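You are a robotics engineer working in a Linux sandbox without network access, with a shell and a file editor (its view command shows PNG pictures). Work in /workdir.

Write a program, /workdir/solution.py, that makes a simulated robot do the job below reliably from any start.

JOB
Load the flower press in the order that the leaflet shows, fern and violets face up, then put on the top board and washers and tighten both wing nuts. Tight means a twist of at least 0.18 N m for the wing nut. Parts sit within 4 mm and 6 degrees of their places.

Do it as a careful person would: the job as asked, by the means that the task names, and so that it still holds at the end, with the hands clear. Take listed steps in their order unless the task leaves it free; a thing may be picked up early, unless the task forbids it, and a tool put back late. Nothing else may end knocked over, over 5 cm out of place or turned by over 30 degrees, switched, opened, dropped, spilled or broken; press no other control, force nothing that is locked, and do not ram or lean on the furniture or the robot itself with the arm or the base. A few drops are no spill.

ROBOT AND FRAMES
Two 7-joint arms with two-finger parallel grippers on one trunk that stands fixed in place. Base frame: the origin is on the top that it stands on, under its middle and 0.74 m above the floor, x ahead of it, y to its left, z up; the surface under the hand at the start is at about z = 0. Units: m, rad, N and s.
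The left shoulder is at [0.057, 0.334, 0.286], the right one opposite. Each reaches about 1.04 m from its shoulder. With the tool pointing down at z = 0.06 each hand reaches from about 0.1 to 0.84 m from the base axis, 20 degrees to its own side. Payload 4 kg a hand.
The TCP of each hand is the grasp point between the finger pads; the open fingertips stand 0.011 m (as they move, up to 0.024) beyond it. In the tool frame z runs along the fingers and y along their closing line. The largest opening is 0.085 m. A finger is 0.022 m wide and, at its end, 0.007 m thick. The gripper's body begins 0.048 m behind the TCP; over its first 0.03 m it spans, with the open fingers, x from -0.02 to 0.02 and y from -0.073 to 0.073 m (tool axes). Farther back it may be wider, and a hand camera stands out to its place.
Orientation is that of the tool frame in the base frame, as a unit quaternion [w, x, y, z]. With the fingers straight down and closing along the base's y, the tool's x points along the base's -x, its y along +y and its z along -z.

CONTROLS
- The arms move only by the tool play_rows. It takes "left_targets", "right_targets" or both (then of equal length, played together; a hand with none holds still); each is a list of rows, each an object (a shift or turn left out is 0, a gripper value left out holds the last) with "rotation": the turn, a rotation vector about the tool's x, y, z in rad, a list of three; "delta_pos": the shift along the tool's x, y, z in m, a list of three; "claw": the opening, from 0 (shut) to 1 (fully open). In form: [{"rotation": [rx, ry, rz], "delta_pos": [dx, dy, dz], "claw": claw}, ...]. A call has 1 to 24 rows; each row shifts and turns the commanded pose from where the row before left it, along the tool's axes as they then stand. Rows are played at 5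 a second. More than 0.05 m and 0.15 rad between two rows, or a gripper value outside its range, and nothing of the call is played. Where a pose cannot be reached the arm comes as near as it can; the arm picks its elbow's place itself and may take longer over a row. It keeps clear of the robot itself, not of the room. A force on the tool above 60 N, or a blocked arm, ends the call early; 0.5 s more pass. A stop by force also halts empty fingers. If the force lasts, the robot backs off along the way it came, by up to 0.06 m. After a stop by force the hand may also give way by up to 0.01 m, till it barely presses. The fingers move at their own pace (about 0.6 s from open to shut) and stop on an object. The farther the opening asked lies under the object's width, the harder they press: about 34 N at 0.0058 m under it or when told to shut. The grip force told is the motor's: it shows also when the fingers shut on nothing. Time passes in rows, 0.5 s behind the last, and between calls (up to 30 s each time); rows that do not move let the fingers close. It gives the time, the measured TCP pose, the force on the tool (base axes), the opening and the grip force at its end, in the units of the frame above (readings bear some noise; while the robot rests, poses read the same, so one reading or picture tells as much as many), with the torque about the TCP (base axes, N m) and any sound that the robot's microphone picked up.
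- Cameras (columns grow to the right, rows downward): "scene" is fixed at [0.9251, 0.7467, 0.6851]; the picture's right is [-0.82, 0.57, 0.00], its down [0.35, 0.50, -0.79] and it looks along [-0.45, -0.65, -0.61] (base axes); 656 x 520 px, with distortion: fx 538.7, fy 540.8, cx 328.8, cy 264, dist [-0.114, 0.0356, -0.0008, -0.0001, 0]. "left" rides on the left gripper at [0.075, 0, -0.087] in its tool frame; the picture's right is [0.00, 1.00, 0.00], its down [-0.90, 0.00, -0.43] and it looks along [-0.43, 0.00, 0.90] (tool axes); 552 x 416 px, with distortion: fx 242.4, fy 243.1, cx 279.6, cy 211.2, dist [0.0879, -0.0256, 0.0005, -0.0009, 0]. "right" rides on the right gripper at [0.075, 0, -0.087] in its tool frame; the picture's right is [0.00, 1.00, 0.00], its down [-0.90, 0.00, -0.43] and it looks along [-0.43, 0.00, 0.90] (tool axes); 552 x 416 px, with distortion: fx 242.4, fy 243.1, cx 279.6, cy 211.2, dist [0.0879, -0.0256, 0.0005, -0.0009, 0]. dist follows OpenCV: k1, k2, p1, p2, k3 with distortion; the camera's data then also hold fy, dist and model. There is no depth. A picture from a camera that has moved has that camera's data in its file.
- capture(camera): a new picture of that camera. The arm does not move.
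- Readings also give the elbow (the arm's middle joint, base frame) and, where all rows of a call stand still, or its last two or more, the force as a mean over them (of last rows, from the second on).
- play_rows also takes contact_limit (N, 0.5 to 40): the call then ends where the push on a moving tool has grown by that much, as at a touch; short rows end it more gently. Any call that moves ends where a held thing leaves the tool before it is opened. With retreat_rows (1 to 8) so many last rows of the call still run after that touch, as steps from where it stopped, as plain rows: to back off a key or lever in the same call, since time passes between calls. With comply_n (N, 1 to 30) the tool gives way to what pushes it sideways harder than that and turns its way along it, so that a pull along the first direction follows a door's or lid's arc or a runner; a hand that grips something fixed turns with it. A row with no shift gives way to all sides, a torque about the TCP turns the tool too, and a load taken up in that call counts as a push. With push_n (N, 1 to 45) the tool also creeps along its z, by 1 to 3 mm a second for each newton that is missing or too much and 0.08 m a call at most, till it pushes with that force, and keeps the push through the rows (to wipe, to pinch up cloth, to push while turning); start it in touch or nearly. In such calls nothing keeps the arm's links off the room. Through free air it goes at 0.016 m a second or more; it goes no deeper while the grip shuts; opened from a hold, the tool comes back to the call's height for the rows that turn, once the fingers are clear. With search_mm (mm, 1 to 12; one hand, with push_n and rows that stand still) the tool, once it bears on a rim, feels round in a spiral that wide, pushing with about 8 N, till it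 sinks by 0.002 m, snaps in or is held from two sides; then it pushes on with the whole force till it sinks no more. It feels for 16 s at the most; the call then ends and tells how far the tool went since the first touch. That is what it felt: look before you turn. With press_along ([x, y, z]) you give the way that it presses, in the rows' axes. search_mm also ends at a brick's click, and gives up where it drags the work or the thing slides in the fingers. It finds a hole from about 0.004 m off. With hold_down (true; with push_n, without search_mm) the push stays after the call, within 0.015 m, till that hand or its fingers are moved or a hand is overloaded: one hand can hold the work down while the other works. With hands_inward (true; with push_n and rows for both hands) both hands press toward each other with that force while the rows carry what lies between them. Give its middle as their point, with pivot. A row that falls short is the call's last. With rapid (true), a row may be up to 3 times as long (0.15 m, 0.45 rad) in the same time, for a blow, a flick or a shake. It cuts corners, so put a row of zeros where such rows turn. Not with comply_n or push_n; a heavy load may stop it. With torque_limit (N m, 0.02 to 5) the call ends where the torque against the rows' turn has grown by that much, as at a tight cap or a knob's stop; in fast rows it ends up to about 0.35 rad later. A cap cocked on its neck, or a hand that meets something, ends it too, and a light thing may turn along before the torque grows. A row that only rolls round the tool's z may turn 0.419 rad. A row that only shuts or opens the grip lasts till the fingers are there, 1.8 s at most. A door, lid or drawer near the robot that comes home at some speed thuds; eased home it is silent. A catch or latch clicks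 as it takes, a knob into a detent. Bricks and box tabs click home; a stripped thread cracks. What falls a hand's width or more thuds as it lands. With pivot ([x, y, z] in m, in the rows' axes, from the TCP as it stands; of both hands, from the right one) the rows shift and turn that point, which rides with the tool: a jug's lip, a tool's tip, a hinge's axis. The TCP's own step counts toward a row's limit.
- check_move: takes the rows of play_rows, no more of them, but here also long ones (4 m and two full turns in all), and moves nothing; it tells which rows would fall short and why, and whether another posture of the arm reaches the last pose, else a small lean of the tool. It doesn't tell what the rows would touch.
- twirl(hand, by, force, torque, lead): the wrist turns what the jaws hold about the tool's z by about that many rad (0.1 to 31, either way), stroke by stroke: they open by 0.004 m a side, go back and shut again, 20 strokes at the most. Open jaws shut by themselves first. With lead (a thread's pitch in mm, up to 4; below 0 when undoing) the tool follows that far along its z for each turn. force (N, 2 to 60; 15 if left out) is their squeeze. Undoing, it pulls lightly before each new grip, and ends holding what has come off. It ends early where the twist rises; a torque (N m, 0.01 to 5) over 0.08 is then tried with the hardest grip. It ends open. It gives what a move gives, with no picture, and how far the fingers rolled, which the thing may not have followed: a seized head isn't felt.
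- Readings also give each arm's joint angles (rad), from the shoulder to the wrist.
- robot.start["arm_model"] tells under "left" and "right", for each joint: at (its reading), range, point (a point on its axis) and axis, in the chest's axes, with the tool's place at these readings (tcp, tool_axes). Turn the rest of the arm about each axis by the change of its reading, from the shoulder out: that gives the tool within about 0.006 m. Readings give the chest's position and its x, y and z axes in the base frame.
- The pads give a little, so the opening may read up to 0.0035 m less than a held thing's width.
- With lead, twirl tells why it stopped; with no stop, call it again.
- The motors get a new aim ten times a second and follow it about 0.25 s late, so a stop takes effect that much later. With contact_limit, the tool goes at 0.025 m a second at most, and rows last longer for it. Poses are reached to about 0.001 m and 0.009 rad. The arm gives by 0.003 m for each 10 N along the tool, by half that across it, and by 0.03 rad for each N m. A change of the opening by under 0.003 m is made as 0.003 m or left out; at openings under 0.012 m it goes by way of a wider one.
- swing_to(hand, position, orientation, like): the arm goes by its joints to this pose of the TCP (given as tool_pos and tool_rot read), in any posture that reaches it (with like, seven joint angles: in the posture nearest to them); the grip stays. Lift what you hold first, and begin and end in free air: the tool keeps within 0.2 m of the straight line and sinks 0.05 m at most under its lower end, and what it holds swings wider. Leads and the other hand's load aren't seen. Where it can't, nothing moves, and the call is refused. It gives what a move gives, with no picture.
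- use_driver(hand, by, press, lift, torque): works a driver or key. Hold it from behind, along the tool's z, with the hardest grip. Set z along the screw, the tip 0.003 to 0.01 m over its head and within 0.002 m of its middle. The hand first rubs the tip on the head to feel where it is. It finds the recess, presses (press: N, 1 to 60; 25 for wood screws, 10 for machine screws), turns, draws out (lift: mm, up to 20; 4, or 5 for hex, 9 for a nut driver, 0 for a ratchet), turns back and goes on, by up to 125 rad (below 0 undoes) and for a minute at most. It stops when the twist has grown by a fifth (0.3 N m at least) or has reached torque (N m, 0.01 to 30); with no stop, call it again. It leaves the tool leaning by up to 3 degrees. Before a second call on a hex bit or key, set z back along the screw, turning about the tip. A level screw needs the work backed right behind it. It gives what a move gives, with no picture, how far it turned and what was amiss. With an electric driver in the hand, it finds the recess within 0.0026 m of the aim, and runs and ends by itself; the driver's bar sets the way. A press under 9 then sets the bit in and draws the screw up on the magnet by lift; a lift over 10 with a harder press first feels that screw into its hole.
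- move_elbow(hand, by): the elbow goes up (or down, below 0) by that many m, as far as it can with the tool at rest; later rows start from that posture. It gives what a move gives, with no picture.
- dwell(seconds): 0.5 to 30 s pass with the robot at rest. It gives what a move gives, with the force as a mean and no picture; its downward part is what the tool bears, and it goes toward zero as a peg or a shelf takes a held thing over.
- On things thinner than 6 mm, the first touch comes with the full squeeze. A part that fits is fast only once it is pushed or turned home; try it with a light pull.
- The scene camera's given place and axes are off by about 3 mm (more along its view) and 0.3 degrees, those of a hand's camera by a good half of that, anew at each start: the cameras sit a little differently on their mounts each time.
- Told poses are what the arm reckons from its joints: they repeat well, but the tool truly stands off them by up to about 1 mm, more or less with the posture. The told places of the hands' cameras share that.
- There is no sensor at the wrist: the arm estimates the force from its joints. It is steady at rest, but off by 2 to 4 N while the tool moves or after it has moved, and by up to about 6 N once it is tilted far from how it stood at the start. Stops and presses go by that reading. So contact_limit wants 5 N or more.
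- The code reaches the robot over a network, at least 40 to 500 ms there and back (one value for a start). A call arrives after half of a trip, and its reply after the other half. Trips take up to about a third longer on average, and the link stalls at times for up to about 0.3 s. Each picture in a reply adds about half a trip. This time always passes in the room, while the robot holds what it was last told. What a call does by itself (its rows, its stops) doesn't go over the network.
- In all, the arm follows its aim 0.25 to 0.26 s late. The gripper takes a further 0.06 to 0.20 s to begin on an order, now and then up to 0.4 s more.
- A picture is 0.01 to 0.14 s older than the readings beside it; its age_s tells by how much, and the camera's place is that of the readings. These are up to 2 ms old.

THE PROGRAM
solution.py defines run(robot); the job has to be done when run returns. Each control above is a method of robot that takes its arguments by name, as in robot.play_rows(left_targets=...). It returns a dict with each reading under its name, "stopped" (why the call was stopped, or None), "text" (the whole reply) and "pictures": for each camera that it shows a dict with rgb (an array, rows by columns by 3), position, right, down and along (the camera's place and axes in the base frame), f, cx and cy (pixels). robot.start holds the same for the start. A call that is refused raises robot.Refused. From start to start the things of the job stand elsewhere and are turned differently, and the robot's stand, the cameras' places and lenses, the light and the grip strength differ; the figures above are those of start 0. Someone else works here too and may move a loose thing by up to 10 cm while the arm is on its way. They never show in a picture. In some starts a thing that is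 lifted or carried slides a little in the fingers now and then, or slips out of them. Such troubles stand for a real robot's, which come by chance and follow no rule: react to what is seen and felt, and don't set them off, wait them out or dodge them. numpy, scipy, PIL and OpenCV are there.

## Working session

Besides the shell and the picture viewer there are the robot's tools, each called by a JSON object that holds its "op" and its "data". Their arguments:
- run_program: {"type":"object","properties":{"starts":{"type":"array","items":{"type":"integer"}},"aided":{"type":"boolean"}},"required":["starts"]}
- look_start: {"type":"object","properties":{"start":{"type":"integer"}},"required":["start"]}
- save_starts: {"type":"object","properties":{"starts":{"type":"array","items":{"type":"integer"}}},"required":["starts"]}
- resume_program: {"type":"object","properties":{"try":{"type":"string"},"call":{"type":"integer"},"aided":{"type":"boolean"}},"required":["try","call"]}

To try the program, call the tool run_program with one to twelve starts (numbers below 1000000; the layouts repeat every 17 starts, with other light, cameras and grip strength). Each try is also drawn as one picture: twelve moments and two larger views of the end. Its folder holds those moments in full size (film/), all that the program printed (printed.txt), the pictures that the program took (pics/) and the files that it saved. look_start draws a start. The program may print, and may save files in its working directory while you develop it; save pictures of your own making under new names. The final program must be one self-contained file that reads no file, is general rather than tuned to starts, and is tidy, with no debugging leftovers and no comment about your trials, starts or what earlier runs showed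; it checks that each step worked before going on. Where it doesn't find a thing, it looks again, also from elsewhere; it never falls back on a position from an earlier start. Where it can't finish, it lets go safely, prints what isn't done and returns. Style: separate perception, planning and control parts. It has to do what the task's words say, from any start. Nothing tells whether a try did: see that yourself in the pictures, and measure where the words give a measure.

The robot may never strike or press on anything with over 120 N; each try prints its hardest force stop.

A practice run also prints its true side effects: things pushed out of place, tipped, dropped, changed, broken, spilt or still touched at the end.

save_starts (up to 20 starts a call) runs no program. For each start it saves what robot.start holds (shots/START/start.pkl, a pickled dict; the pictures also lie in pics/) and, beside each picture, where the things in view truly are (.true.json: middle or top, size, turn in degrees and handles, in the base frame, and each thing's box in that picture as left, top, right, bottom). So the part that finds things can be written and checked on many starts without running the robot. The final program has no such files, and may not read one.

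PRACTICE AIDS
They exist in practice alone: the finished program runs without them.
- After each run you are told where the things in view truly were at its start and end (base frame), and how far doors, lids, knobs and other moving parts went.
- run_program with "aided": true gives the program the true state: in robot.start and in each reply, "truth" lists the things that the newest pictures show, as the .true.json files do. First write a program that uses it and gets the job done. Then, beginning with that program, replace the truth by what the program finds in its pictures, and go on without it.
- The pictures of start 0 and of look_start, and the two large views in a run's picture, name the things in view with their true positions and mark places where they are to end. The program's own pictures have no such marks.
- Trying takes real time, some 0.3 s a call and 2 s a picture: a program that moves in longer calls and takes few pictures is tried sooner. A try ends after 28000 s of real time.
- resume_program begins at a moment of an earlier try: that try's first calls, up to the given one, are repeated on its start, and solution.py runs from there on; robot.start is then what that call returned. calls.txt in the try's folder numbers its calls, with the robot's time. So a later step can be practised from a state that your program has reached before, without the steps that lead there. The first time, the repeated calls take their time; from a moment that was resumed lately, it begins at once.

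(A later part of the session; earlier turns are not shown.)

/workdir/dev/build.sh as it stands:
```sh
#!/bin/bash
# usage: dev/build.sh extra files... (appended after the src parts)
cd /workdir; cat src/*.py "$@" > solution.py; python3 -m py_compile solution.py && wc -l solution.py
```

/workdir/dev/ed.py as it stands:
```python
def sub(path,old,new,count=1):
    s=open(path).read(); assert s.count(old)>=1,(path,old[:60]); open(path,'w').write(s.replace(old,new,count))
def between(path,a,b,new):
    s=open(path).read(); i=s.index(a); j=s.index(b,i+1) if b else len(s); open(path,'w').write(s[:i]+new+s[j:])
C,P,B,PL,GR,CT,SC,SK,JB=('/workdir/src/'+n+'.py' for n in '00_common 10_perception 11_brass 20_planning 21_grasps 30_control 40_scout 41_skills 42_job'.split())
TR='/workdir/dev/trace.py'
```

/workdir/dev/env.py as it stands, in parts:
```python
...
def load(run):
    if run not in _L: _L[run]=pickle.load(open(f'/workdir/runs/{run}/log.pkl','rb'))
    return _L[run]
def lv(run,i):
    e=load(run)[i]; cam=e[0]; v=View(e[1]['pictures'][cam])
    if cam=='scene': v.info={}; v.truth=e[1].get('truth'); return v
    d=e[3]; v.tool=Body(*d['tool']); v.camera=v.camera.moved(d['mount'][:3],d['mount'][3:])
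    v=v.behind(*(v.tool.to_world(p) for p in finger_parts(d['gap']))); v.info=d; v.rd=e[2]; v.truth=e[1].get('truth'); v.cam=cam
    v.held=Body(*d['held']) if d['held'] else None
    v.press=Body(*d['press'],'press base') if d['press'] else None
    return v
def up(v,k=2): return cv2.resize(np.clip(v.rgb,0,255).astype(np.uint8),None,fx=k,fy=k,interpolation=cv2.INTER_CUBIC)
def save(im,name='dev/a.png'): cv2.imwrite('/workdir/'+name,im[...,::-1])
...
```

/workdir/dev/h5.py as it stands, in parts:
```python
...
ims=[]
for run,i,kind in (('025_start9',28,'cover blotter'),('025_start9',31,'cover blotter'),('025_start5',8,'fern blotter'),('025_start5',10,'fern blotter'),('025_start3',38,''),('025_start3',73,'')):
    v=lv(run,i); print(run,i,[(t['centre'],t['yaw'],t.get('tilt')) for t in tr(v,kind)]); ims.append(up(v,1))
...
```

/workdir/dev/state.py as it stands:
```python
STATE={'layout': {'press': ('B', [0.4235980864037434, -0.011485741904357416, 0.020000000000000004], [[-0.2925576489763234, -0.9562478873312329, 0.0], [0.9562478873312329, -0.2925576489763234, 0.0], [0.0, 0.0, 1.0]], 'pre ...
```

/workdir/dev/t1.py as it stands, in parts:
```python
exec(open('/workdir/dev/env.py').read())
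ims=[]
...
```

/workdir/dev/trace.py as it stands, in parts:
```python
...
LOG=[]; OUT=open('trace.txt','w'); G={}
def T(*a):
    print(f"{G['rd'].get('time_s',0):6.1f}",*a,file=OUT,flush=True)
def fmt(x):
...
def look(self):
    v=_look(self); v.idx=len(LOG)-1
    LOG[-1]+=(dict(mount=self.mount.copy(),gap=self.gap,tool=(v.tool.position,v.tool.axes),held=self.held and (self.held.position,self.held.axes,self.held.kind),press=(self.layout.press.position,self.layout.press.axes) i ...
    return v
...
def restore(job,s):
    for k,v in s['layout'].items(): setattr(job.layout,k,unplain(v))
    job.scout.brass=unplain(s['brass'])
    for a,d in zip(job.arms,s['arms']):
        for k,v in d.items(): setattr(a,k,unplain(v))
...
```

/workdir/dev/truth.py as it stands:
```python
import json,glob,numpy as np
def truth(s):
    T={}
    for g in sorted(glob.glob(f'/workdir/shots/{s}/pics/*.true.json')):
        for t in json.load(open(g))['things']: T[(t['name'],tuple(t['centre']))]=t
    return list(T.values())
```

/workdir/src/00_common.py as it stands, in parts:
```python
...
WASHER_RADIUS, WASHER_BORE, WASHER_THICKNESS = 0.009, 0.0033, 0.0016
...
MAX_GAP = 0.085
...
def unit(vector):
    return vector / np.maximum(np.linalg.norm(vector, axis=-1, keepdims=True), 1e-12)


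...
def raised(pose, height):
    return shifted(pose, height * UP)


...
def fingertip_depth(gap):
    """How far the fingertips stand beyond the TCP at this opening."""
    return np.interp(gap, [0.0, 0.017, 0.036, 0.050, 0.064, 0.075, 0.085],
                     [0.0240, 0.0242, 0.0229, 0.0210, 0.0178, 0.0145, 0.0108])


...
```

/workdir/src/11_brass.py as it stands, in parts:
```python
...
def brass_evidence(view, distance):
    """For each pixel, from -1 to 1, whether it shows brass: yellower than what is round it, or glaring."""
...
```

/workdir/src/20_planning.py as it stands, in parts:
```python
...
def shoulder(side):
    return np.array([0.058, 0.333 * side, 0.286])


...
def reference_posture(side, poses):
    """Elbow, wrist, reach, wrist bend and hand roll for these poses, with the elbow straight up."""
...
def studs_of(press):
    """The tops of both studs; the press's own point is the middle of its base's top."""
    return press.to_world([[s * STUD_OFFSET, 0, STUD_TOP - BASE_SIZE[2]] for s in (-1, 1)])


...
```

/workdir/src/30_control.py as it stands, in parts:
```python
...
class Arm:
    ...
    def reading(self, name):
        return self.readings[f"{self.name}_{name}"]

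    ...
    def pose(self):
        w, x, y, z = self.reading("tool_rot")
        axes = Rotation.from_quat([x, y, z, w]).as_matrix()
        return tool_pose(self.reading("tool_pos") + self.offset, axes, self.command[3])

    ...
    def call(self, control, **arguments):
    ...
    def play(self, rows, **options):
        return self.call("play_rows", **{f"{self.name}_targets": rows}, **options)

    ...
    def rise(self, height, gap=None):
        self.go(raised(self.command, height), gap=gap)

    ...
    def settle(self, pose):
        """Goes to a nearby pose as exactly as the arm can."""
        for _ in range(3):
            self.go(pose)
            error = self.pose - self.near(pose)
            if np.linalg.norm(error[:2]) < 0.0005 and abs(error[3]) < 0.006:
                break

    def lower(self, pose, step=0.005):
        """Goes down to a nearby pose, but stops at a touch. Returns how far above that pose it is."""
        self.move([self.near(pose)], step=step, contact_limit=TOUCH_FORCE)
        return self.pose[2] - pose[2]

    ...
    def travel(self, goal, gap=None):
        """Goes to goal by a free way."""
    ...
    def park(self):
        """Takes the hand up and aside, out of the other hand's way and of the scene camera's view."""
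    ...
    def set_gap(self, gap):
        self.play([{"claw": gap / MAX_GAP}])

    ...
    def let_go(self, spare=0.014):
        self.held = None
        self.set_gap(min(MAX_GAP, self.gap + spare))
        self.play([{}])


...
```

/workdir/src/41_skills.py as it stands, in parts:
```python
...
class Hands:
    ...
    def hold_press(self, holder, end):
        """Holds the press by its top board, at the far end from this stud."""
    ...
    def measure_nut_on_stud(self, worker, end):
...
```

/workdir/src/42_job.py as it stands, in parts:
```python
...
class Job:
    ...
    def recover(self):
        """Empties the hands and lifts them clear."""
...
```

```bash
cd /workdir && for r in 018_start5 019_start5; do echo == $r; cat runs/$r/printed.txt | head; grep -E '@call|twirl|close_on|SOUND|!!' runs/$r/trace.txt | cut -c1-170 | tail -22; done; for r in 007_start0 008_start0 009_start0; do echo == $r; grep -n -E 'twirl' runs/$r/calls.txt; tail -c 600 runs/$r/printed.txt; done
```

```text
== 018_start5
Trouble: the wing nut is not on its stud.
Trouble: the wing nut is not on its stud.
Trouble: the wing nut is not on its stud.
                                                            ~~~~~~~~^^^^^^^^^^^^^^
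  File "solution.py", line 2022, in persist
    raise Trouble("it did not work")
<run_path>.Trouble: it did not work

robot time 814.1 cpu 11 pics 45
 390.1 close_on left Grasp([689.7 301.5  33.8][-150.1    0.    -0. ] feel=False c0) -> None gap 0.0164 F 44.1 J [ 0.1  1.   0.1  1.1 -0.1  1.  -0.5]
 413.7 @call 62 put_on_stud wing nut set()
 433.7 close_on left Grasp([ 201.  -289.7   34.2][42.8 10.  -0. ] feel=False c26) -> None gap 0.036 F 43.2 J [ 1.   1.1 -0.6  1.2  0.4  0.9  0.8]
 458.2 @call 96 put_on_stud wing nut {1}
 478.6 close_on left Grasp([750.5 248.5  34.4][-131.2    0.    -0. ] feel=False c0) -> None gap 0.036 F 43.5 J [ 0.2  1.2  0.3  0.7 -0.3  1.3 -0.9]
 501.0 @call 128 tighten 0
 513.4 close_on left Grasp([386.3  75.1  54.6][111.4  28.    0. ] feel=False c2) -> None gap 0.0539 F 43.4 J [ 0.   0.7 -0.5  2.3  0.2 -0.1  0.6]
 528.7 close_on right Grasp([445.5 -76.4  88. ][-248.2    0.     0. ] feel=False c0) -> None gap 0.036 F 44.0 J [ 0.6  0.6  0.1  1.8 -0.1  0.8 -1.7]
 528.7     twirl None 
 591.5 twirl z 0.086525814777 yaw 0.032 gap 0.0536 Tq [-0.33, -0.1, 0.07] hold F [1.0, -1.0, 0.3] [0.32, -0.12, 0.23]
 591.5     twirl None 
 652.2 twirl z 0.08471637109750002 yaw 0.034 gap 0.0536 Tq [-0.33, -0.02, 0.07] hold F [1.5, -1.8, 3.2] [0.23, -0.1, 0.17]
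 652.2     twirl the twist at the wrist rose to the torque asked for 
 716.5 twirl z 0.08277875059775 yaw 2.704 gap 0.0536 Tq [-0.12, 0.04, 0.02] hold F [0.1, -0.2, 3.7] [0.0, -0.29, 0.13]
 726.9 @call 161 tighten 1
 748.4 close_on right Grasp([450.1 -94.4  53.7][110.8 -35.    0. ] feel=False c2) -> None gap 0.0539 F 43.9 J [ 0.   0.8 -0.2  1.8 -0.7  0.8 -0.8]
 754.5 !! tighten False 1 NotThere the wing nut is not on its stud
 776.1 close_on right Grasp([449.  -95.1  53.7][110.3 -35.    0. ] feel=False c2) -> None gap 0.0539 F 43.8 J [-0.   0.8 -0.2  1.8 -0.6  0.8 -0.9]
 782.6 !! tighten True 1 NotThere the wing nut is not on its stud
 807.6 close_on right Grasp([448.4 -94.3  53.7][110. -35.   0.] feel=False c2) -> None gap 0.0539 F 43.7 J [-0.   0.8 -0.2  1.8 -0.6  0.8 -0.9]
 814.1 !! tighten True 1 NotThere the wing nut is not on its stud
    STATES[G.get('calls',0)]=state(self); T('@call',G.get('calls',0),step.__name__,*a); return _persist(self,step,*a)
== 019_start5
Trouble: the left arm was stopped: it fell short.
Trouble: the right arm was stopped: it fell short.
Trouble: the press does not stay in its place.
                                                            ~~~~~~~~^^^^^^^^^^^^^^
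  File "solution.py", line 2058, in persist
    raise Trouble("it did not work")
<run_path>.Trouble: it did not work

robot time 598.2 cpu 1 pics 3
 576.9 @call 0 tighten 1
 583.8 !! begin  Trouble the left arm was stopped: it fell short
 583.8 !! tighten False 1 Trouble the left arm was stopped: it fell short
 589.6 !! begin  Trouble the right arm was stopped: it fell short
 589.6 !! tighten True 1 Trouble the right arm was stopped: it fell short
 598.2 !! tighten True 1 Trouble the press does not stay in its place
    STATES[G.get('calls',0)]=state(self); T('@call',G.get('calls',0),step.__name__,*a); return _persist(self,step,*a)
== 007_start0
205:205 233.2 s twirl
207:207 235.4 s twirl
209:209 237.7 s twirl
211:211 239.9 s twirl
213:213 242.2 s twirl
TH press base [0.45, 0.08, 0.032] 90.0 0 [0.0, 0.063]
time_s: 242.2 | left_tool_pos: [0.4493, 0.1514, 0.0866] | left_tool_rot: [0.0, 1.0, -0.003, 0.003] | left_wrist_force: [0.4, 0.1, 1.2] | left_mean force: [0.31, 0.15, 1.16] | left_wrist_torque: [-0.05, -0.01, 0.05] | left_finger_gap: 0.0 | left_finger_force: 27.6 | left_joint angles: [0.398, 0.574, -0.044, 1.883, 0.042, 0.681, -0.463] | fingers rolled: 0.0 | strokes: 0 | stopped: the jaws are shut, and hold nothing
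   TRUTH wing nut [0.485, 0.505, 0.009] -168.0 150 [-0.003, 0.021]
   TRUTH press base [0.45, 0.08, 0.032] 90.0 0 [0.0, 0.063]
== 008_start0
51:51 94.1 s twirl
53:53 153.7 s twirl
55:55 214.6 s twirl
 0.153, 0.062] -24.0 0 [0.053, 0.072]
   TRUTH press base [0.389, 0.12, 0.032] 27.0 0 [0.0, 0.063]
time_s: 214.6 | left_tool_pos: [0.4524, 0.1526, 0.0816] | left_tool_rot: [0.004, 0.748, -0.663, 0.0] | left_wrist_force: [0.5, -0.5, 0.6] | left_mean force: [0.52, -0.47, 0.59] | left_wrist_torque: [0.06, -0.04, -0.08] | left_finger_gap: 0.0528 | left_finger_force: 0.1 | left_joint angles: [0.147, 0.634, -0.394, 1.861, 0.342, 0.717, 0.717] | fingers rolled: 12.008 | strokes: 6
   TRUTH wing nut [0.453, 0.152, 0.06] 9.0 0 [0.051, 0.07]
   TRUTH press base [0.382, 0.136, 0.032] 12.0 0 [0.0, 0.063]
== 009_start0
-0.04, -0.33, -0.05] [-2.2, -0.2, -1.3] [-0.1, -2.2, 3.2] -1.028 0.036 None []
11 [-0.16, -0.33, -0.02] [-0.6, 0.5, -0.7] [0.4, -2.2, 3.6] -0.951 0.036 None []
12 [-0.1, -0.38, -0.03] [-1.6, 0.9, 0.7] [0.2, -2.2, 3.6] -0.871 0.036 None []
13 [0.04, -0.09, 0.0] [-0.2, -0.4, -0.3] [0.1, -2.2, 3.0] -0.792 0.036 None []
14 [-0.1, -0.31, 0.03] [-1.0, 0.4, -0.3] [0.1, -2.3, 3.1] -0.712 0.036 None []
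15 [-0.33, -0.17, -0.06] [-0.5, 1.2, -1.9] [0.3, -2.2, 2.8] -0.632 0.036 None []
   TRUTH wing nut [0.45, 0.152, 0.065] -71.0 0 [0.055, 0.074]
   TRUTH press base [0.45, 0.08, 0.032] 90.0 0 [0.0, 0.063]
```

```bash
cd /workdir && python3 - <<'EOF'
exec(open('/workdir/dev/ed.py').read())
sub(TR,"""print(f"{G['rd'].get('time_s',0):6.1f}",*a,""","""print(f"{G['rd'].get('time_s',0):6.1f} w{time.time()-W0:5.0f}",*a,""")
sub(TR,"LOG=[];","W0=time.time(); LOG=[];")
EOF
cat > dev/exp2.py <<'EOF'

def tru(w):
    w.look(); return [(t['centre'],t['yaw']) for t in LOG[-1][1].get('truth',[]) if t['name'] in('wing nut','press base')]
def rr(a,per=0.415):
    n=int(np.ceil(abs(a)/per)); return [{"rotation":[0.0,0.0,a/n]}]*n
def st(w): return (round(np.degrees(w.pose[3]),1),np.round(w.pose[:3]*1000,1).tolist(),w.gap,w.reading('wrist_torque')[2],w.reading('wrist_force'),w.reading('joint angles')[6])
def main_resume(robot):
    job=Job(robot); restore(job,STATE); hands=job.hands
    for a in job.arms: a.command=a.pose
    end=0; job.recover(); studs=studs_of(job.layout.press)
    w=max(job.arms,key=lambda arm:(studs[end]-studs[1-end])@unit(shoulder(arm.side)-studs[end]))
    T('t0'); w.call('dwell',seconds=3); T('idle')
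    w.other.park()
    S=np.radians(165)
    def get_on():
        nut=hands.measure_nut_on_stud(w,end)
        at=np.array([*nut.position[:2],job.layout.stack_top+WASHER_THICKNESS+0.0045+fingertip_depth(0.014)])
        ps=[np.array([*at,nut.yaw+t,0,0]) for t in (0,np.pi)]
        p=min(ps,key=lambda p:abs(reference_posture(w.side,p[None])[4][0]%(2*np.pi)-np.pi-w.side*S/2))
        w.travel(raised(p,0.04),0.048); w.settle(raised(p,0.025)); w.lower(p); T('on',st(w),tru(w))
    get_on()
    stroke=[{"claw":0.018/MAX_GAP},*rr(S),{"claw":0.048/MAX_GAP},*rr(-S)]
    for k in range(3):
        r=w.play(stroke); T('free stroke',r['stopped'],st(w)); T('   ',tru(w))
    w.rise(0.06); T('up'); w.call('dwell',seconds=2); T('idle')
    w.park()
    hands.hold_press(w.other,end); T('held'); w.call('dwell',seconds=2); T('idle held')
    get_on()
    for k in range(2):
        r=w.play(stroke,torque_limit=0.3); T('held stroke',r['stopped'],st(w)); T('   ',tru(w))
        if r['stopped']: break
    w.set_gap(0.048); w.command=w.pose; w.rise(0.06); w.other.let_go(0.02); w.other.rise(0.08); T('end'); w.call('dwell',seconds=2); T('idle')
G['main']=main_resume
EOF
dev/build.sh dev/trace.py dev/state.py dev/exp2.py
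```

```text
2368 solution.py
```

{"op": "resume_program", "data": {"try": "025_start8", "call": 400, "aided": true}}

```text
start 8: the program ran to its end; ended at 525 s after 20 calls; force stops 0; side effects: none; picture: runs/028_start8/film.png
truly, at the start (base frame, m): press base middle [0.426, -0.018, 0.032], turned 110.0 degrees; vent card middle [0.374, -0.245, 0.016], turned 45.0 degrees; fern blotter middle [0.604, 0.223, 0.015], turned 40.0 degrees; cover blotter middle [0.258, -0.129, 0.015], turned 45.0 degrees; vent card middle [0.2, -0.071, 0.016], turned 45.0 degrees; violet blotter middle [0.316, -0.187, 0.015], turned 45.0 degrees; cover blotter middle [0.71, 0.097, 0.015], turned 40.0 degrees; vent card middle [0.657, 0.16, 0.016], turned 40.0 degrees; top board middle [0.552, 0.286, 0.02], turned 40.0 degrees; washer middle [0.164, -0.225, 0.015], turned 45.0 degrees; washer middle [0.707, 0.308, 0.015], turned 40.0 degrees; wing nut middle [0.215, -0.327, 0.007], turned -93.0 degrees; wing nut middle [0.759, 0.247, 0.016], turned 130.0 degrees; flower press leaflet middle [0.274, 0.24, 0.133], turned 45.0 degrees; left sheet rack middle [0.269, -0.177, 0.009], turned 45.0 degrees; right sheet rack middle [0.651, 0.208, 0.009], turned 40.0 degrees
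truly, at the end (base frame, m): press base middle [0.426, -0.011, 0.032], turned 107.0 degrees; vent card middle [0.427, -0.01, 0.035], turned 107.0 degrees; fern blotter middle [0.427, -0.011, 0.024], turned -73.0 degrees; cover blotter middle [0.427, -0.011, 0.026], turned 107.0 degrees; vent card middle [0.426, -0.011, 0.021], turned -72.0 degrees; violet blotter middle [0.426, -0.01, 0.031], turned 107.0 degrees; cover blotter middle [0.426, -0.01, 0.032], turned 107.0 degrees; vent card middle [0.426, -0.01, 0.028], turned 107.0 degrees; top board middle [0.427, -0.011, 0.042], turned -73.0 degrees; washer middle [0.447, -0.08, 0.049], turned 84.0 degrees; washer middle [0.404, 0.057, 0.049], turned -96.0 degrees; wing nut middle [0.447, -0.08, 0.065], turned -176.0 degrees; wing nut middle [0.405, 0.058, 0.066], turned -164.0 degrees; left sheet rack middle [0.269, -0.177, 0.009], turned 45.0 degrees; flower press leaflet middle [0.274, 0.24, 0.133], turned 45.0 degrees; right sheet rack middle [0.651, 0.208, 0.009], turned 40.0 degrees
^^^^^^^^^^^^^^^^^^^^^^^^^^^^^^^^^^
  File "solution.py", line 1409, in go
    raise Trouble(f"the {self.name} arm was stopped: {stopped}")
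<run_path>.Trouble: the right arm was stopped: it fell short

robot time 524.6 cpu 0 pics 6
```

```bash
cd /workdir && cut -c1-260 runs/028_start8/trace.txt
```

```text
 488.5 w  799 t0
 488.5 w  802     dwell None 
 492.2 w  802 idle
 500.6 w  810 begin  -> Opt(right [ 444.7 -150.3  154. ][270.   0.   0.] c0) 
 501.8 w  813 seen_on_stud (V0,V1) wing nut 0 -> <wing nut [443.8 -80.5  55.7] y-160.1 t0.0 r0 s0.69> 
 501.8 w  813 measure_nut_on_stud right 0 -> <wing nut [443.8 -80.5  55.7] y-160.1 t0.0 r0 s0.69> 
 506.5 w  817 settle right [443.8 -80.5 103.5][19.9  0.   0. ] -> None err [-0.  -0.2 -0.9][ 0.  -0.2  0.2]
 508.1 w  819 lower right [443.8 -80.5  78.5][19.9  0.   0. ] -> -0.0002 err [-0.2 -0.2 -0.2][ 0.  -0.2  0.2] F[2.3, 0.0, 1.0]
 508.1 w  819 on (np.float64(19.9), [443.6, -80.7, 78.3], 0.0475, -0.04, [2.3, 0.0, 1.0], 2.414) [([0.423, -0.011, 0.032], 107.0), ([0.445, -0.08, 0.066], -160.0), ([0.402, 0.057, 0.066], -164.0)]
 514.3 w  836 free stroke None (np.float64(19.9), [445.3, -81.3, 78.8], 0.0481, 0.14, [1.3, -0.4, -0.8], 2.059)
 514.3 w  837     [([0.424, -0.011, 0.032], 107.0), ([0.445, -0.08, 0.065], 68.0), ([0.402, 0.057, 0.066], -164.0)]
 520.7 w  864 free stroke None (np.float64(19.7), [443.7, -80.9, 78.7], 0.0483, -0.06, [0.8, -0.3, -1.4], 2.053)
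 520.7 w  864     [([0.424, -0.01, 0.032], 107.0), ([0.445, -0.079, 0.065], -112.0), ([0.403, 0.059, 0.066], -164.0)]
 520.7 w  876     stop stopped in row 4 (right hand): the held thing left the tool; the commanded pose is now the measured one
 522.6 w  876 free stroke stopped in row 4 (right hand): the held thing left the tool; the commanded pose is now the measured one (np.float64(-27.2), [444.0, -80.2, 78.4], 0.0181, 0.0, [1.3, 0.4, -1.1], 1.606)
 522.6 w  877     [([0.426, -0.011, 0.032], 107.0), ([0.447, -0.079, 0.065], -174.0), ([0.405, 0.058, 0.066], -164.0)]
Traceback (most recent call last):
  File "solution.py", line 2329, in run
    try: (G.get('main') or _run)(Spy(robot))
         ~~~~~~~~~~~~~~~~~~~~~~~^^^^^^^^^^^^
  File "solution.py", line 2360, in main_resume
    w.rise(0.06); T('up'); w.call('dwell',seconds=2); T('idle')
    ~~~~~~^^^^^^
  File "solution.py", line 1412, in rise
    self.go(raised(self.command, height), gap=gap)
    ~~~~~~~^^^^^^^^^^^^^^^^^^^^^^^^^^^^^^^^^^^^^^^
  File "solution.py", line 1409, in go
    raise Trouble(f"the {self.name} arm was stopped: {stopped}")
<run_path>.Trouble: the right arm was stopped: it fell short
```

```bash
cd /workdir && grep -n -B6 -A3 'left the tool' runs/025_start5/trace.txt runs/025_start9/trace.txt runs/025_start3/trace.txt | cut -c1-230 | head -60; grep -l 'left the tool' runs/*/trace.txt; cat > dev/q.py <<'EOF'
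exec(open('/workdir/dev/env.py').read())
L=load('025_start9'); idx=[i for i,e in enumerate(L) if len(e)>3 and len(e[3]['stack'])==8 and e[3]['held'] is None and abs(e[3]['tool'][0][2]-0.115)<0.01]
print(idx,len(L))
ims=[]
for i in idx[-2:]:
    v=lv('025_start9',i); ev=brass_evidence(v,0.16)
    ims+= [up(v,1), np.repeat(((ev>0)*255).astype(np.uint8)[...,None],3,2)]
save(np.vstack([np.hstack(ims[:2]),np.hstack(ims[2:])]))
EOF
python3 dev/q.py
```

```text
runs/025_start5/trace.txt-28- 104.5 settle left [599.6 202.7  52.6][-131.9    0.    -0. ] -> None err [-0.2 -0.1 -0.2][ 0.1 -0.  -0.1]
runs/025_start5/trace.txt-29- 106.5 lower left [599.6 202.7  30.6][-131.9    0.    -0. ] -> -0.0004 err [ 0.1 -0.5 -0.4][ 0.1 -0.  -0.1] F[-0.9, -2.1, 0.6]
runs/025_start5/trace.txt-30- 110.0 shut left 0.0500 -> None gap 0.0499 F 41.9 [600.  202.2  31.6][228.2  -0.   -0.1]
runs/025_start5/trace.txt-31- 110.0 close_on left Grasp([599.6 202.7  30.6][-131.9    0.    -0. ] feel=False c0) -> None gap 0.0499 F 41.9 J [ 0.4  0.9  0.3  1.4 -0.3  0.8 -0.8]
runs/025_start5/trace.txt-32- 110.0 hold left <fern blotter [599.6 202.7  16.1] y48.1 t0.0 r0 s1.00> 0.0000 -> None <fern blotter [ 0.2  0.  15.5] y0.1 t179.9 r-0 s1.00>
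runs/025_start5/trace.txt-33- 111.2 lift  -> None <fern blotter [ 0.2  0.  15.5] y0.1 t179.9 r-0 s1.00>
runs/025_start5/trace.txt:34: 111.2     stop stopped in row 8 (left hand): the held thing left the tool; the commanded pose is now the measured one
runs/025_start5/trace.txt-35- 114.3 !! begin  Trouble the fern blotter slipped out of the left hand
runs/025_start5/trace.txt-36- 114.3 !! load_layer False fern blotter Trouble the fern blotter slipped out of the left hand
runs/025_start5/trace.txt-37- 120.4 begin  -> Opt(left [417.9  -7.  115. ][112.   0.   0.] c0) 
--
runs/025_start9/trace.txt-100- 196.7 settle left [ 432.3 -157.6   52.2][-91.6   0.   -0. ] -> None err [-0.5  0.2 -0.3][0.1 0.2 0. ]
runs/025_start9/trace.txt-101- 198.4 lower left [ 432.3 -157.6   30.2][-91.6   0.   -0. ] -> -0.0004 err [-0.2 -0.3 -0.4][0.1 0.2 0. ] F[1.4, 0.1, 1.6]
runs/025_start9/trace.txt-102- 201.5 shut left 0.0500 -> None gap 0.05 F 33.8 [ 432. -158.   30.][268.5   0.2   0. ]
runs/025_start9/trace.txt-103- 201.5 close_on left Grasp([ 432.3 -157.6   30.2][-91.6   0.   -0. ] feel=False c0) -> None gap 0.05 F 33.8 J [ 0.9  1.   0.   1.2  0.   1.  -2.5]
runs/025_start9/trace.txt-104- 201.5 hold left <cover blotter [ 432.3 -157.6   15.7] y88.4 t0.0 r0 s1.00> 0.0000 -> None <cover blotter [ 0.3  0.  14.3] y0.1 t179.8 r0 s1.00>
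runs/025_start9/trace.txt-105- 202.5 lift  -> None <cover blotter [ 0.3  0.  14.3] y0.1 t179.8 r0 s1.00>
runs/025_start9/trace.txt:106: 202.5     stop stopped in row 5 (left hand): the held thing left the tool; the commanded pose is now the measured one
runs/025_start9/trace.txt-107- 204.2 !! begin  Trouble the cover blotter slipped out of the left hand
runs/025_start9/trace.txt-108- 204.2 !! load_layer False cover blotter Trouble the cover blotter slipped out of the left hand
runs/025_start9/trace.txt-109- 206.0 begin  -> Opt(left [450.6  80.8 115. ][270.2   0.    0. ] c0) 
runs/013_start0/trace.txt
runs/014_start0/trace.txt
runs/016_start10/trace.txt
runs/021_start4/trace.txt
runs/023_start9/trace.txt
runs/025_start5/trace.txt
runs/025_start9/trace.txt
runs/028_start8/trace.txt
[54, 63, 64, 65, 68, 75, 76, 83, 90, 91, 95, 99, 107, 108, 109] 110
```

View /workdir/dev/a.png

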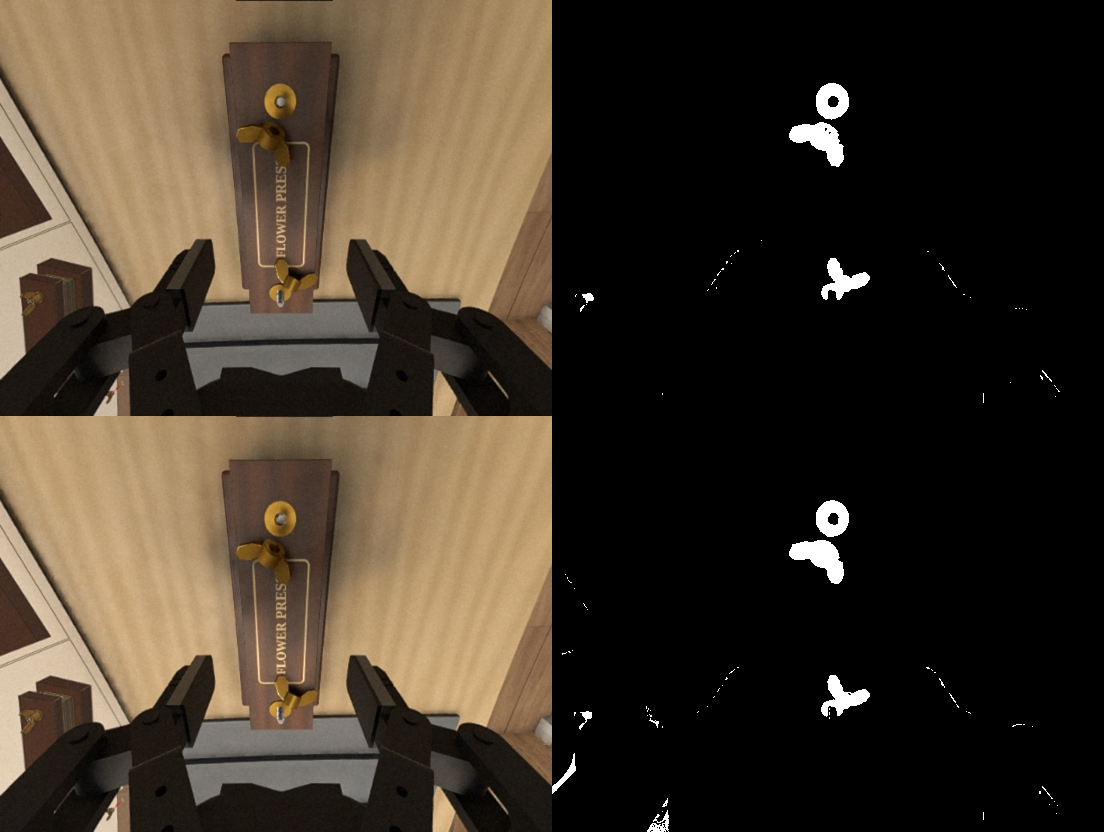

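```bash
cd /workdir && for r in 013_start0 014_start0 016_start10 021_start4 023_start9; do echo == $r; grep -B3 -A1 'left the tool' runs/$r/trace.txt | cut -c1-190; done; echo; sed -n '109,150p' runs/025_start9/trace.txt | cut -c1-210
```

```text
== 013_start0
 209.6 lower left [ 419.7 -152.    30.8][-87.8   0.   -0. ] -> -0.0011 err [-0.1  0.1 -1.1][ 0.1 -0.2  0.1] F[0.1, 0.0, 0.0]
 212.0 close_on left Grasp([ 419.7 -152.    30.8][-87.8   0.   -0. ] feel=False c0) -> None gap 0.05 F 33.9 J [ 1.   1.   0.2  1.2 -0.2  0.9 -2.4]
 213.0 lift  -> None <cover blotter [-0.1  0.  14.4] y0.1 t179.7 s1.00>
 213.0     play_rows stopped in row 12 (left hand): the held thing left the tool; the commanded pose is now the measured one 
 216.3 !! begin  Trouble the cover blotter slipped out of the left hand
== 014_start0
 118.2 begin  -> Opt(left [374.8  80.4 150. ][180.   0.   0.] c0) 
 118.2 watch_held left -> (V14,0.0007) <cover blotter [ 0.2  0.1 15.4] y0.1 t179.5 s1.00> p0.3
 118.2 measure_press V14 -> True <press base [450.   80.1  20. ] y89.9 t0.0 s1.00>
 118.2     play_rows stopped in row 12 (left hand): the held thing left the tool; the commanded pose is now the measured one 
 121.5 !! load_layer False cover blotter Trouble the cover blotter slipped out of the left hand
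== 016_start10
  89.5   shut [ 176.4 -284.7   25.9][228.9 -30.1  -0.1] 0.036 24.7 [0.0, 0.5, 2.0]
  90.6   after V12 [ 176.4 -284.8   26.1][228.9 -30.1  -0.1] 0.036 24.8 [0.0, 0.4, 1.9] [([0.175, -0.288, 0.007], -42.0, 90)]
  90.6 close_on left Grasp([ 176.9 -284.7   25.6][-131.3  -30.    -0. ] feel=True c138) -> None gap 0.036 F 24.8 J [ 1.2  0.9  0.1  1.5 -1.   0.7 -1.3]
  90.6     stop stopped in row 2 (left hand): the held thing left the tool; the commanded pose is now the measured one
  92.0 !! lift  Trouble the wing nut slipped out of the left hand
== 021_start4
  74.4   step 28.0 V14 [ 524.2 -402.8   30.7][-301.3   -0.    -0.3] 0.036 19.8 [0.6, -0.2, -1.6] [([0.525, -0.402, 0.013], -35.0, 90, [0.006, 0.02])]
  76.3   step 0 V15 [ 524.2 -402.8   30.7][-301.3   -0.    -0.3] 0.036 19.9 [0.6, -0.3, -1.8] [([0.525, -0.402, 0.013], -35.0, 90, [0.006, 0.02])]
  77.3   lifted V16 0.036
  77.3     stop stopped in row 10 (right hand): the held thing left the tool; the commanded pose is now the measured one
Traceback (most recent call last):
== 023_start9
  75.8 close_on right Grasp([ 468.8 -335.3   29.1][65.4 -9.3  0. ] feel=False c19) -> None gap 0.0172 F 29.2 J [ 0.3  0.7  0.6  2.1 -1.   0.7 -0.9]
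  75.8 hold right <wing nut [ 477.9 -336.1    7. ] y-114.5 t90.6 r-9 s0.86> 0.0085 -> None <wing nut [-0.3 -8.5 22.1] y0.0 t90.0 r0 s0.86>
  77.0 lift  -> None <wing nut [-0.3 -8.5 22.1] y0.0 t90.0 r0 s0.86>
  77.0     stop stopped in row 8 (right hand): the held thing left the tool; the commanded pose is now the measured one
  79.8 !! begin  Trouble the wing nut slipped out of the right hand

 206.0 begin  -> Opt(left [450.6  80.8 115. ][270.2   0.    0. ] c0) 
 206.0 measure_press V26 -> True <press base [450.7  80.8  20. ] y90.3 t0.0 r0 s1.00>
 206.0 measure_press V26 -> True <press base [450.7  80.8  20. ] y90.3 t0.0 r0 s1.00>
 206.0 note_stacked V26 cover blotter -> False 
 214.9 begin  -> Opt(right [ 402.9 -151.1  113.5][71.1  0.  -0. ] c15) 
 214.9 measure_layer right <cover blotter [ 412.6 -122.7   14. ] y71.1 t0.0 r0 s0.98> -> <cover blotter [ 418.7 -115.6   17.1] y71.1 t0.0 r0 s1.00> 
 217.9 settle right [ 413.8 -129.8   58. ][71.1  0.  -0. ] -> None err [0.1 0.5 0.6][-0.1  0.  -0.2]
 219.4 lower right [ 413.8 -129.8   39. ][71.1  0.  -0. ] -> 0.0000 err [0.1 0.2 0. ][-0.1  0.1 -0.2] F[0.9, -0.9, 0.6]
 222.2 lower right [ 413.8 -129.8   28.5][71.1  0.  -0. ] -> 0.0028 err [0.6 0.3 2.8][-0.1  0.1 -0.3] F[-0.6, -1.8, 0.8]
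 225.7 settle right [ 413.8 -129.8   38.3][71.1  0.  -0. ] -> None err [-0.4  0.3 -0.6][ 0.1 -0.1  0.2]
 230.2 shut right 0.0500 -> None gap 0.0 F 23.5 [ 415.2 -128.8   39.5][-288.7   -0.3    0.2]
 233.3 !! close_on right Grasp([ 413.8 -129.8   36. ][71.1  0.  -0. ] feel=True c25) Trouble the fingers did not shut on it squarely
 233.3 !! lift  Trouble the fingers did not shut on it squarely
 233.3 !! load_layer True cover blotter Trouble the fingers did not shut on it squarely
 237.6 begin  -> Opt(right [450.7  80.8 115. ][90.3  0.   0. ] c0) 
 237.6 measure_press V29 -> True <press base [451.3  76.9  20. ] y90.1 t0.0 r0 s1.00>
 237.6 measure_press V29 -> True <press base [451.3  76.9  20. ] y90.1 t0.0 r0 s1.00>
 237.6 note_stacked V29 cover blotter -> False 
 247.8 begin  -> Opt(right [ 409.3 -152.   113.5][71.3  0.  -0. ] c15) 
 247.8 measure_layer right <cover blotter [ 418.9 -123.6   14. ] y71.3 t0.0 r0 s1.00> -> <cover blotter [ 424.7 -116.9   17.1] y71.3 t0.0 r0 s1.00> 
 250.9 settle right [ 419.9 -131.1   58. ][71.3  0.  -0. ] -> None err [-0.3 -0.2  0.5][-0.1  0.1  0.2]
 252.5 lower right [ 419.9 -131.1   39. ][71.3  0.  -0. ] -> -0.0003 err [-0.2 -0.2 -0.3][-0.1  0.2  0. ] F[0.4, -1.4, -0.4]
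 255.1 lower right [ 419.9 -131.1   28. ][71.3  0.  -0. ] -> 0.0020 err [ 0.3 -0.6  2. ][-0.   0.  -0.2] F[0.8, -0.9, 4.3]
 258.6 settle right [ 419.9 -131.1   37.5][71.3  0.  -0. ] -> None err [-0.  -0.3 -0.4][0.4 0.1 0.1]
 268.3 shut right 0.0500 -> None gap 0.0 F 24.0 [ 420.7 -129.7   38.8][-288.4   -0.1    0.1]
 271.5 !! close_on right Grasp([ 419.9 -131.1   36. ][71.3  0.  -0. ] feel=True c25) Trouble the fingers did not shut on it squarely
 271.5 !! lift  Trouble the fingers did not shut on it squarely
 271.5 !! load_layer True cover blotter Trouble the fingers did not shut on it squarely
 275.0 begin  -> Opt(right [451.3  76.9 115. ][90.1  0.   0. ] c0) 
 275.0 measure_press V32 -> True <press base [451.   76.9  20. ] y90.1 t0.0 r0 s1.00>
 275.0 measure_press V32 -> True <press base [451.   76.9  20. ] y90.1 t0.0 r0 s1.00>
 275.0 note_stacked V32 cover blotter -> False 
 285.1 begin  -> Opt(right [ 413.3 -152.8  113.5][71.7  0.  -0. ] c15) 
 285.1 measure_layer right <cover blotter [ 422.8 -124.3   14. ] y71.7 t0.0 r0 s1.00> -> <cover blotter [ 428.9 -117.2   17. ] y71.6 t0.0 r0 s1.00> 
 289.3 settle right [ 419.4 -145.6   54.2][71.6  0.  -0. ] -> None err [-0.5  0.1  0.1][-0.   0.  -0.2]
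 290.9 lower right [ 419.4 -145.6   32.2][71.6  0.  -0. ] -> 0.0000 err [-0.1  0.2  0. ][-0.   0.  -0.2] F[-0.1, 0.6, 0.6]
 294.4 shut right 0.0500 -> None gap 0.05 F 32.8 [ 419.4 -145.6   32.4][-288.4    0.1    0.3]
 294.4 close_on right Grasp([ 419.4 -145.6   32.2][71.6  0.  -0. ] feel=False c18) -> None gap 0.05 F 32.8 J [ 0.8  0.7  0.5  2.  -0.6  0.6 -1.8]
 294.4 hold right <cover blotter [ 428.9 -117.2   17. ] y71.6 t0.0 r0 s1.00> 0.0000 -> None <cover blotter [-30.    0.   15.3] y180.0 t179.6 r-0 s1.00>
 295.5 lift  -> None <cover blotter [-30.    0.   15.3] y180.0 t179.6 r-0 s1.00>
 299.1 begin  -> Opt(right [375.9  76.8 150. ][180.1   0.    0. ] c0) 
 299.1 watch_held right -> (V35,0.0004) <cover blotter [-30.2  -0.   15.2] y179.9 t180.0 r-0 s0.96> p0.3
```

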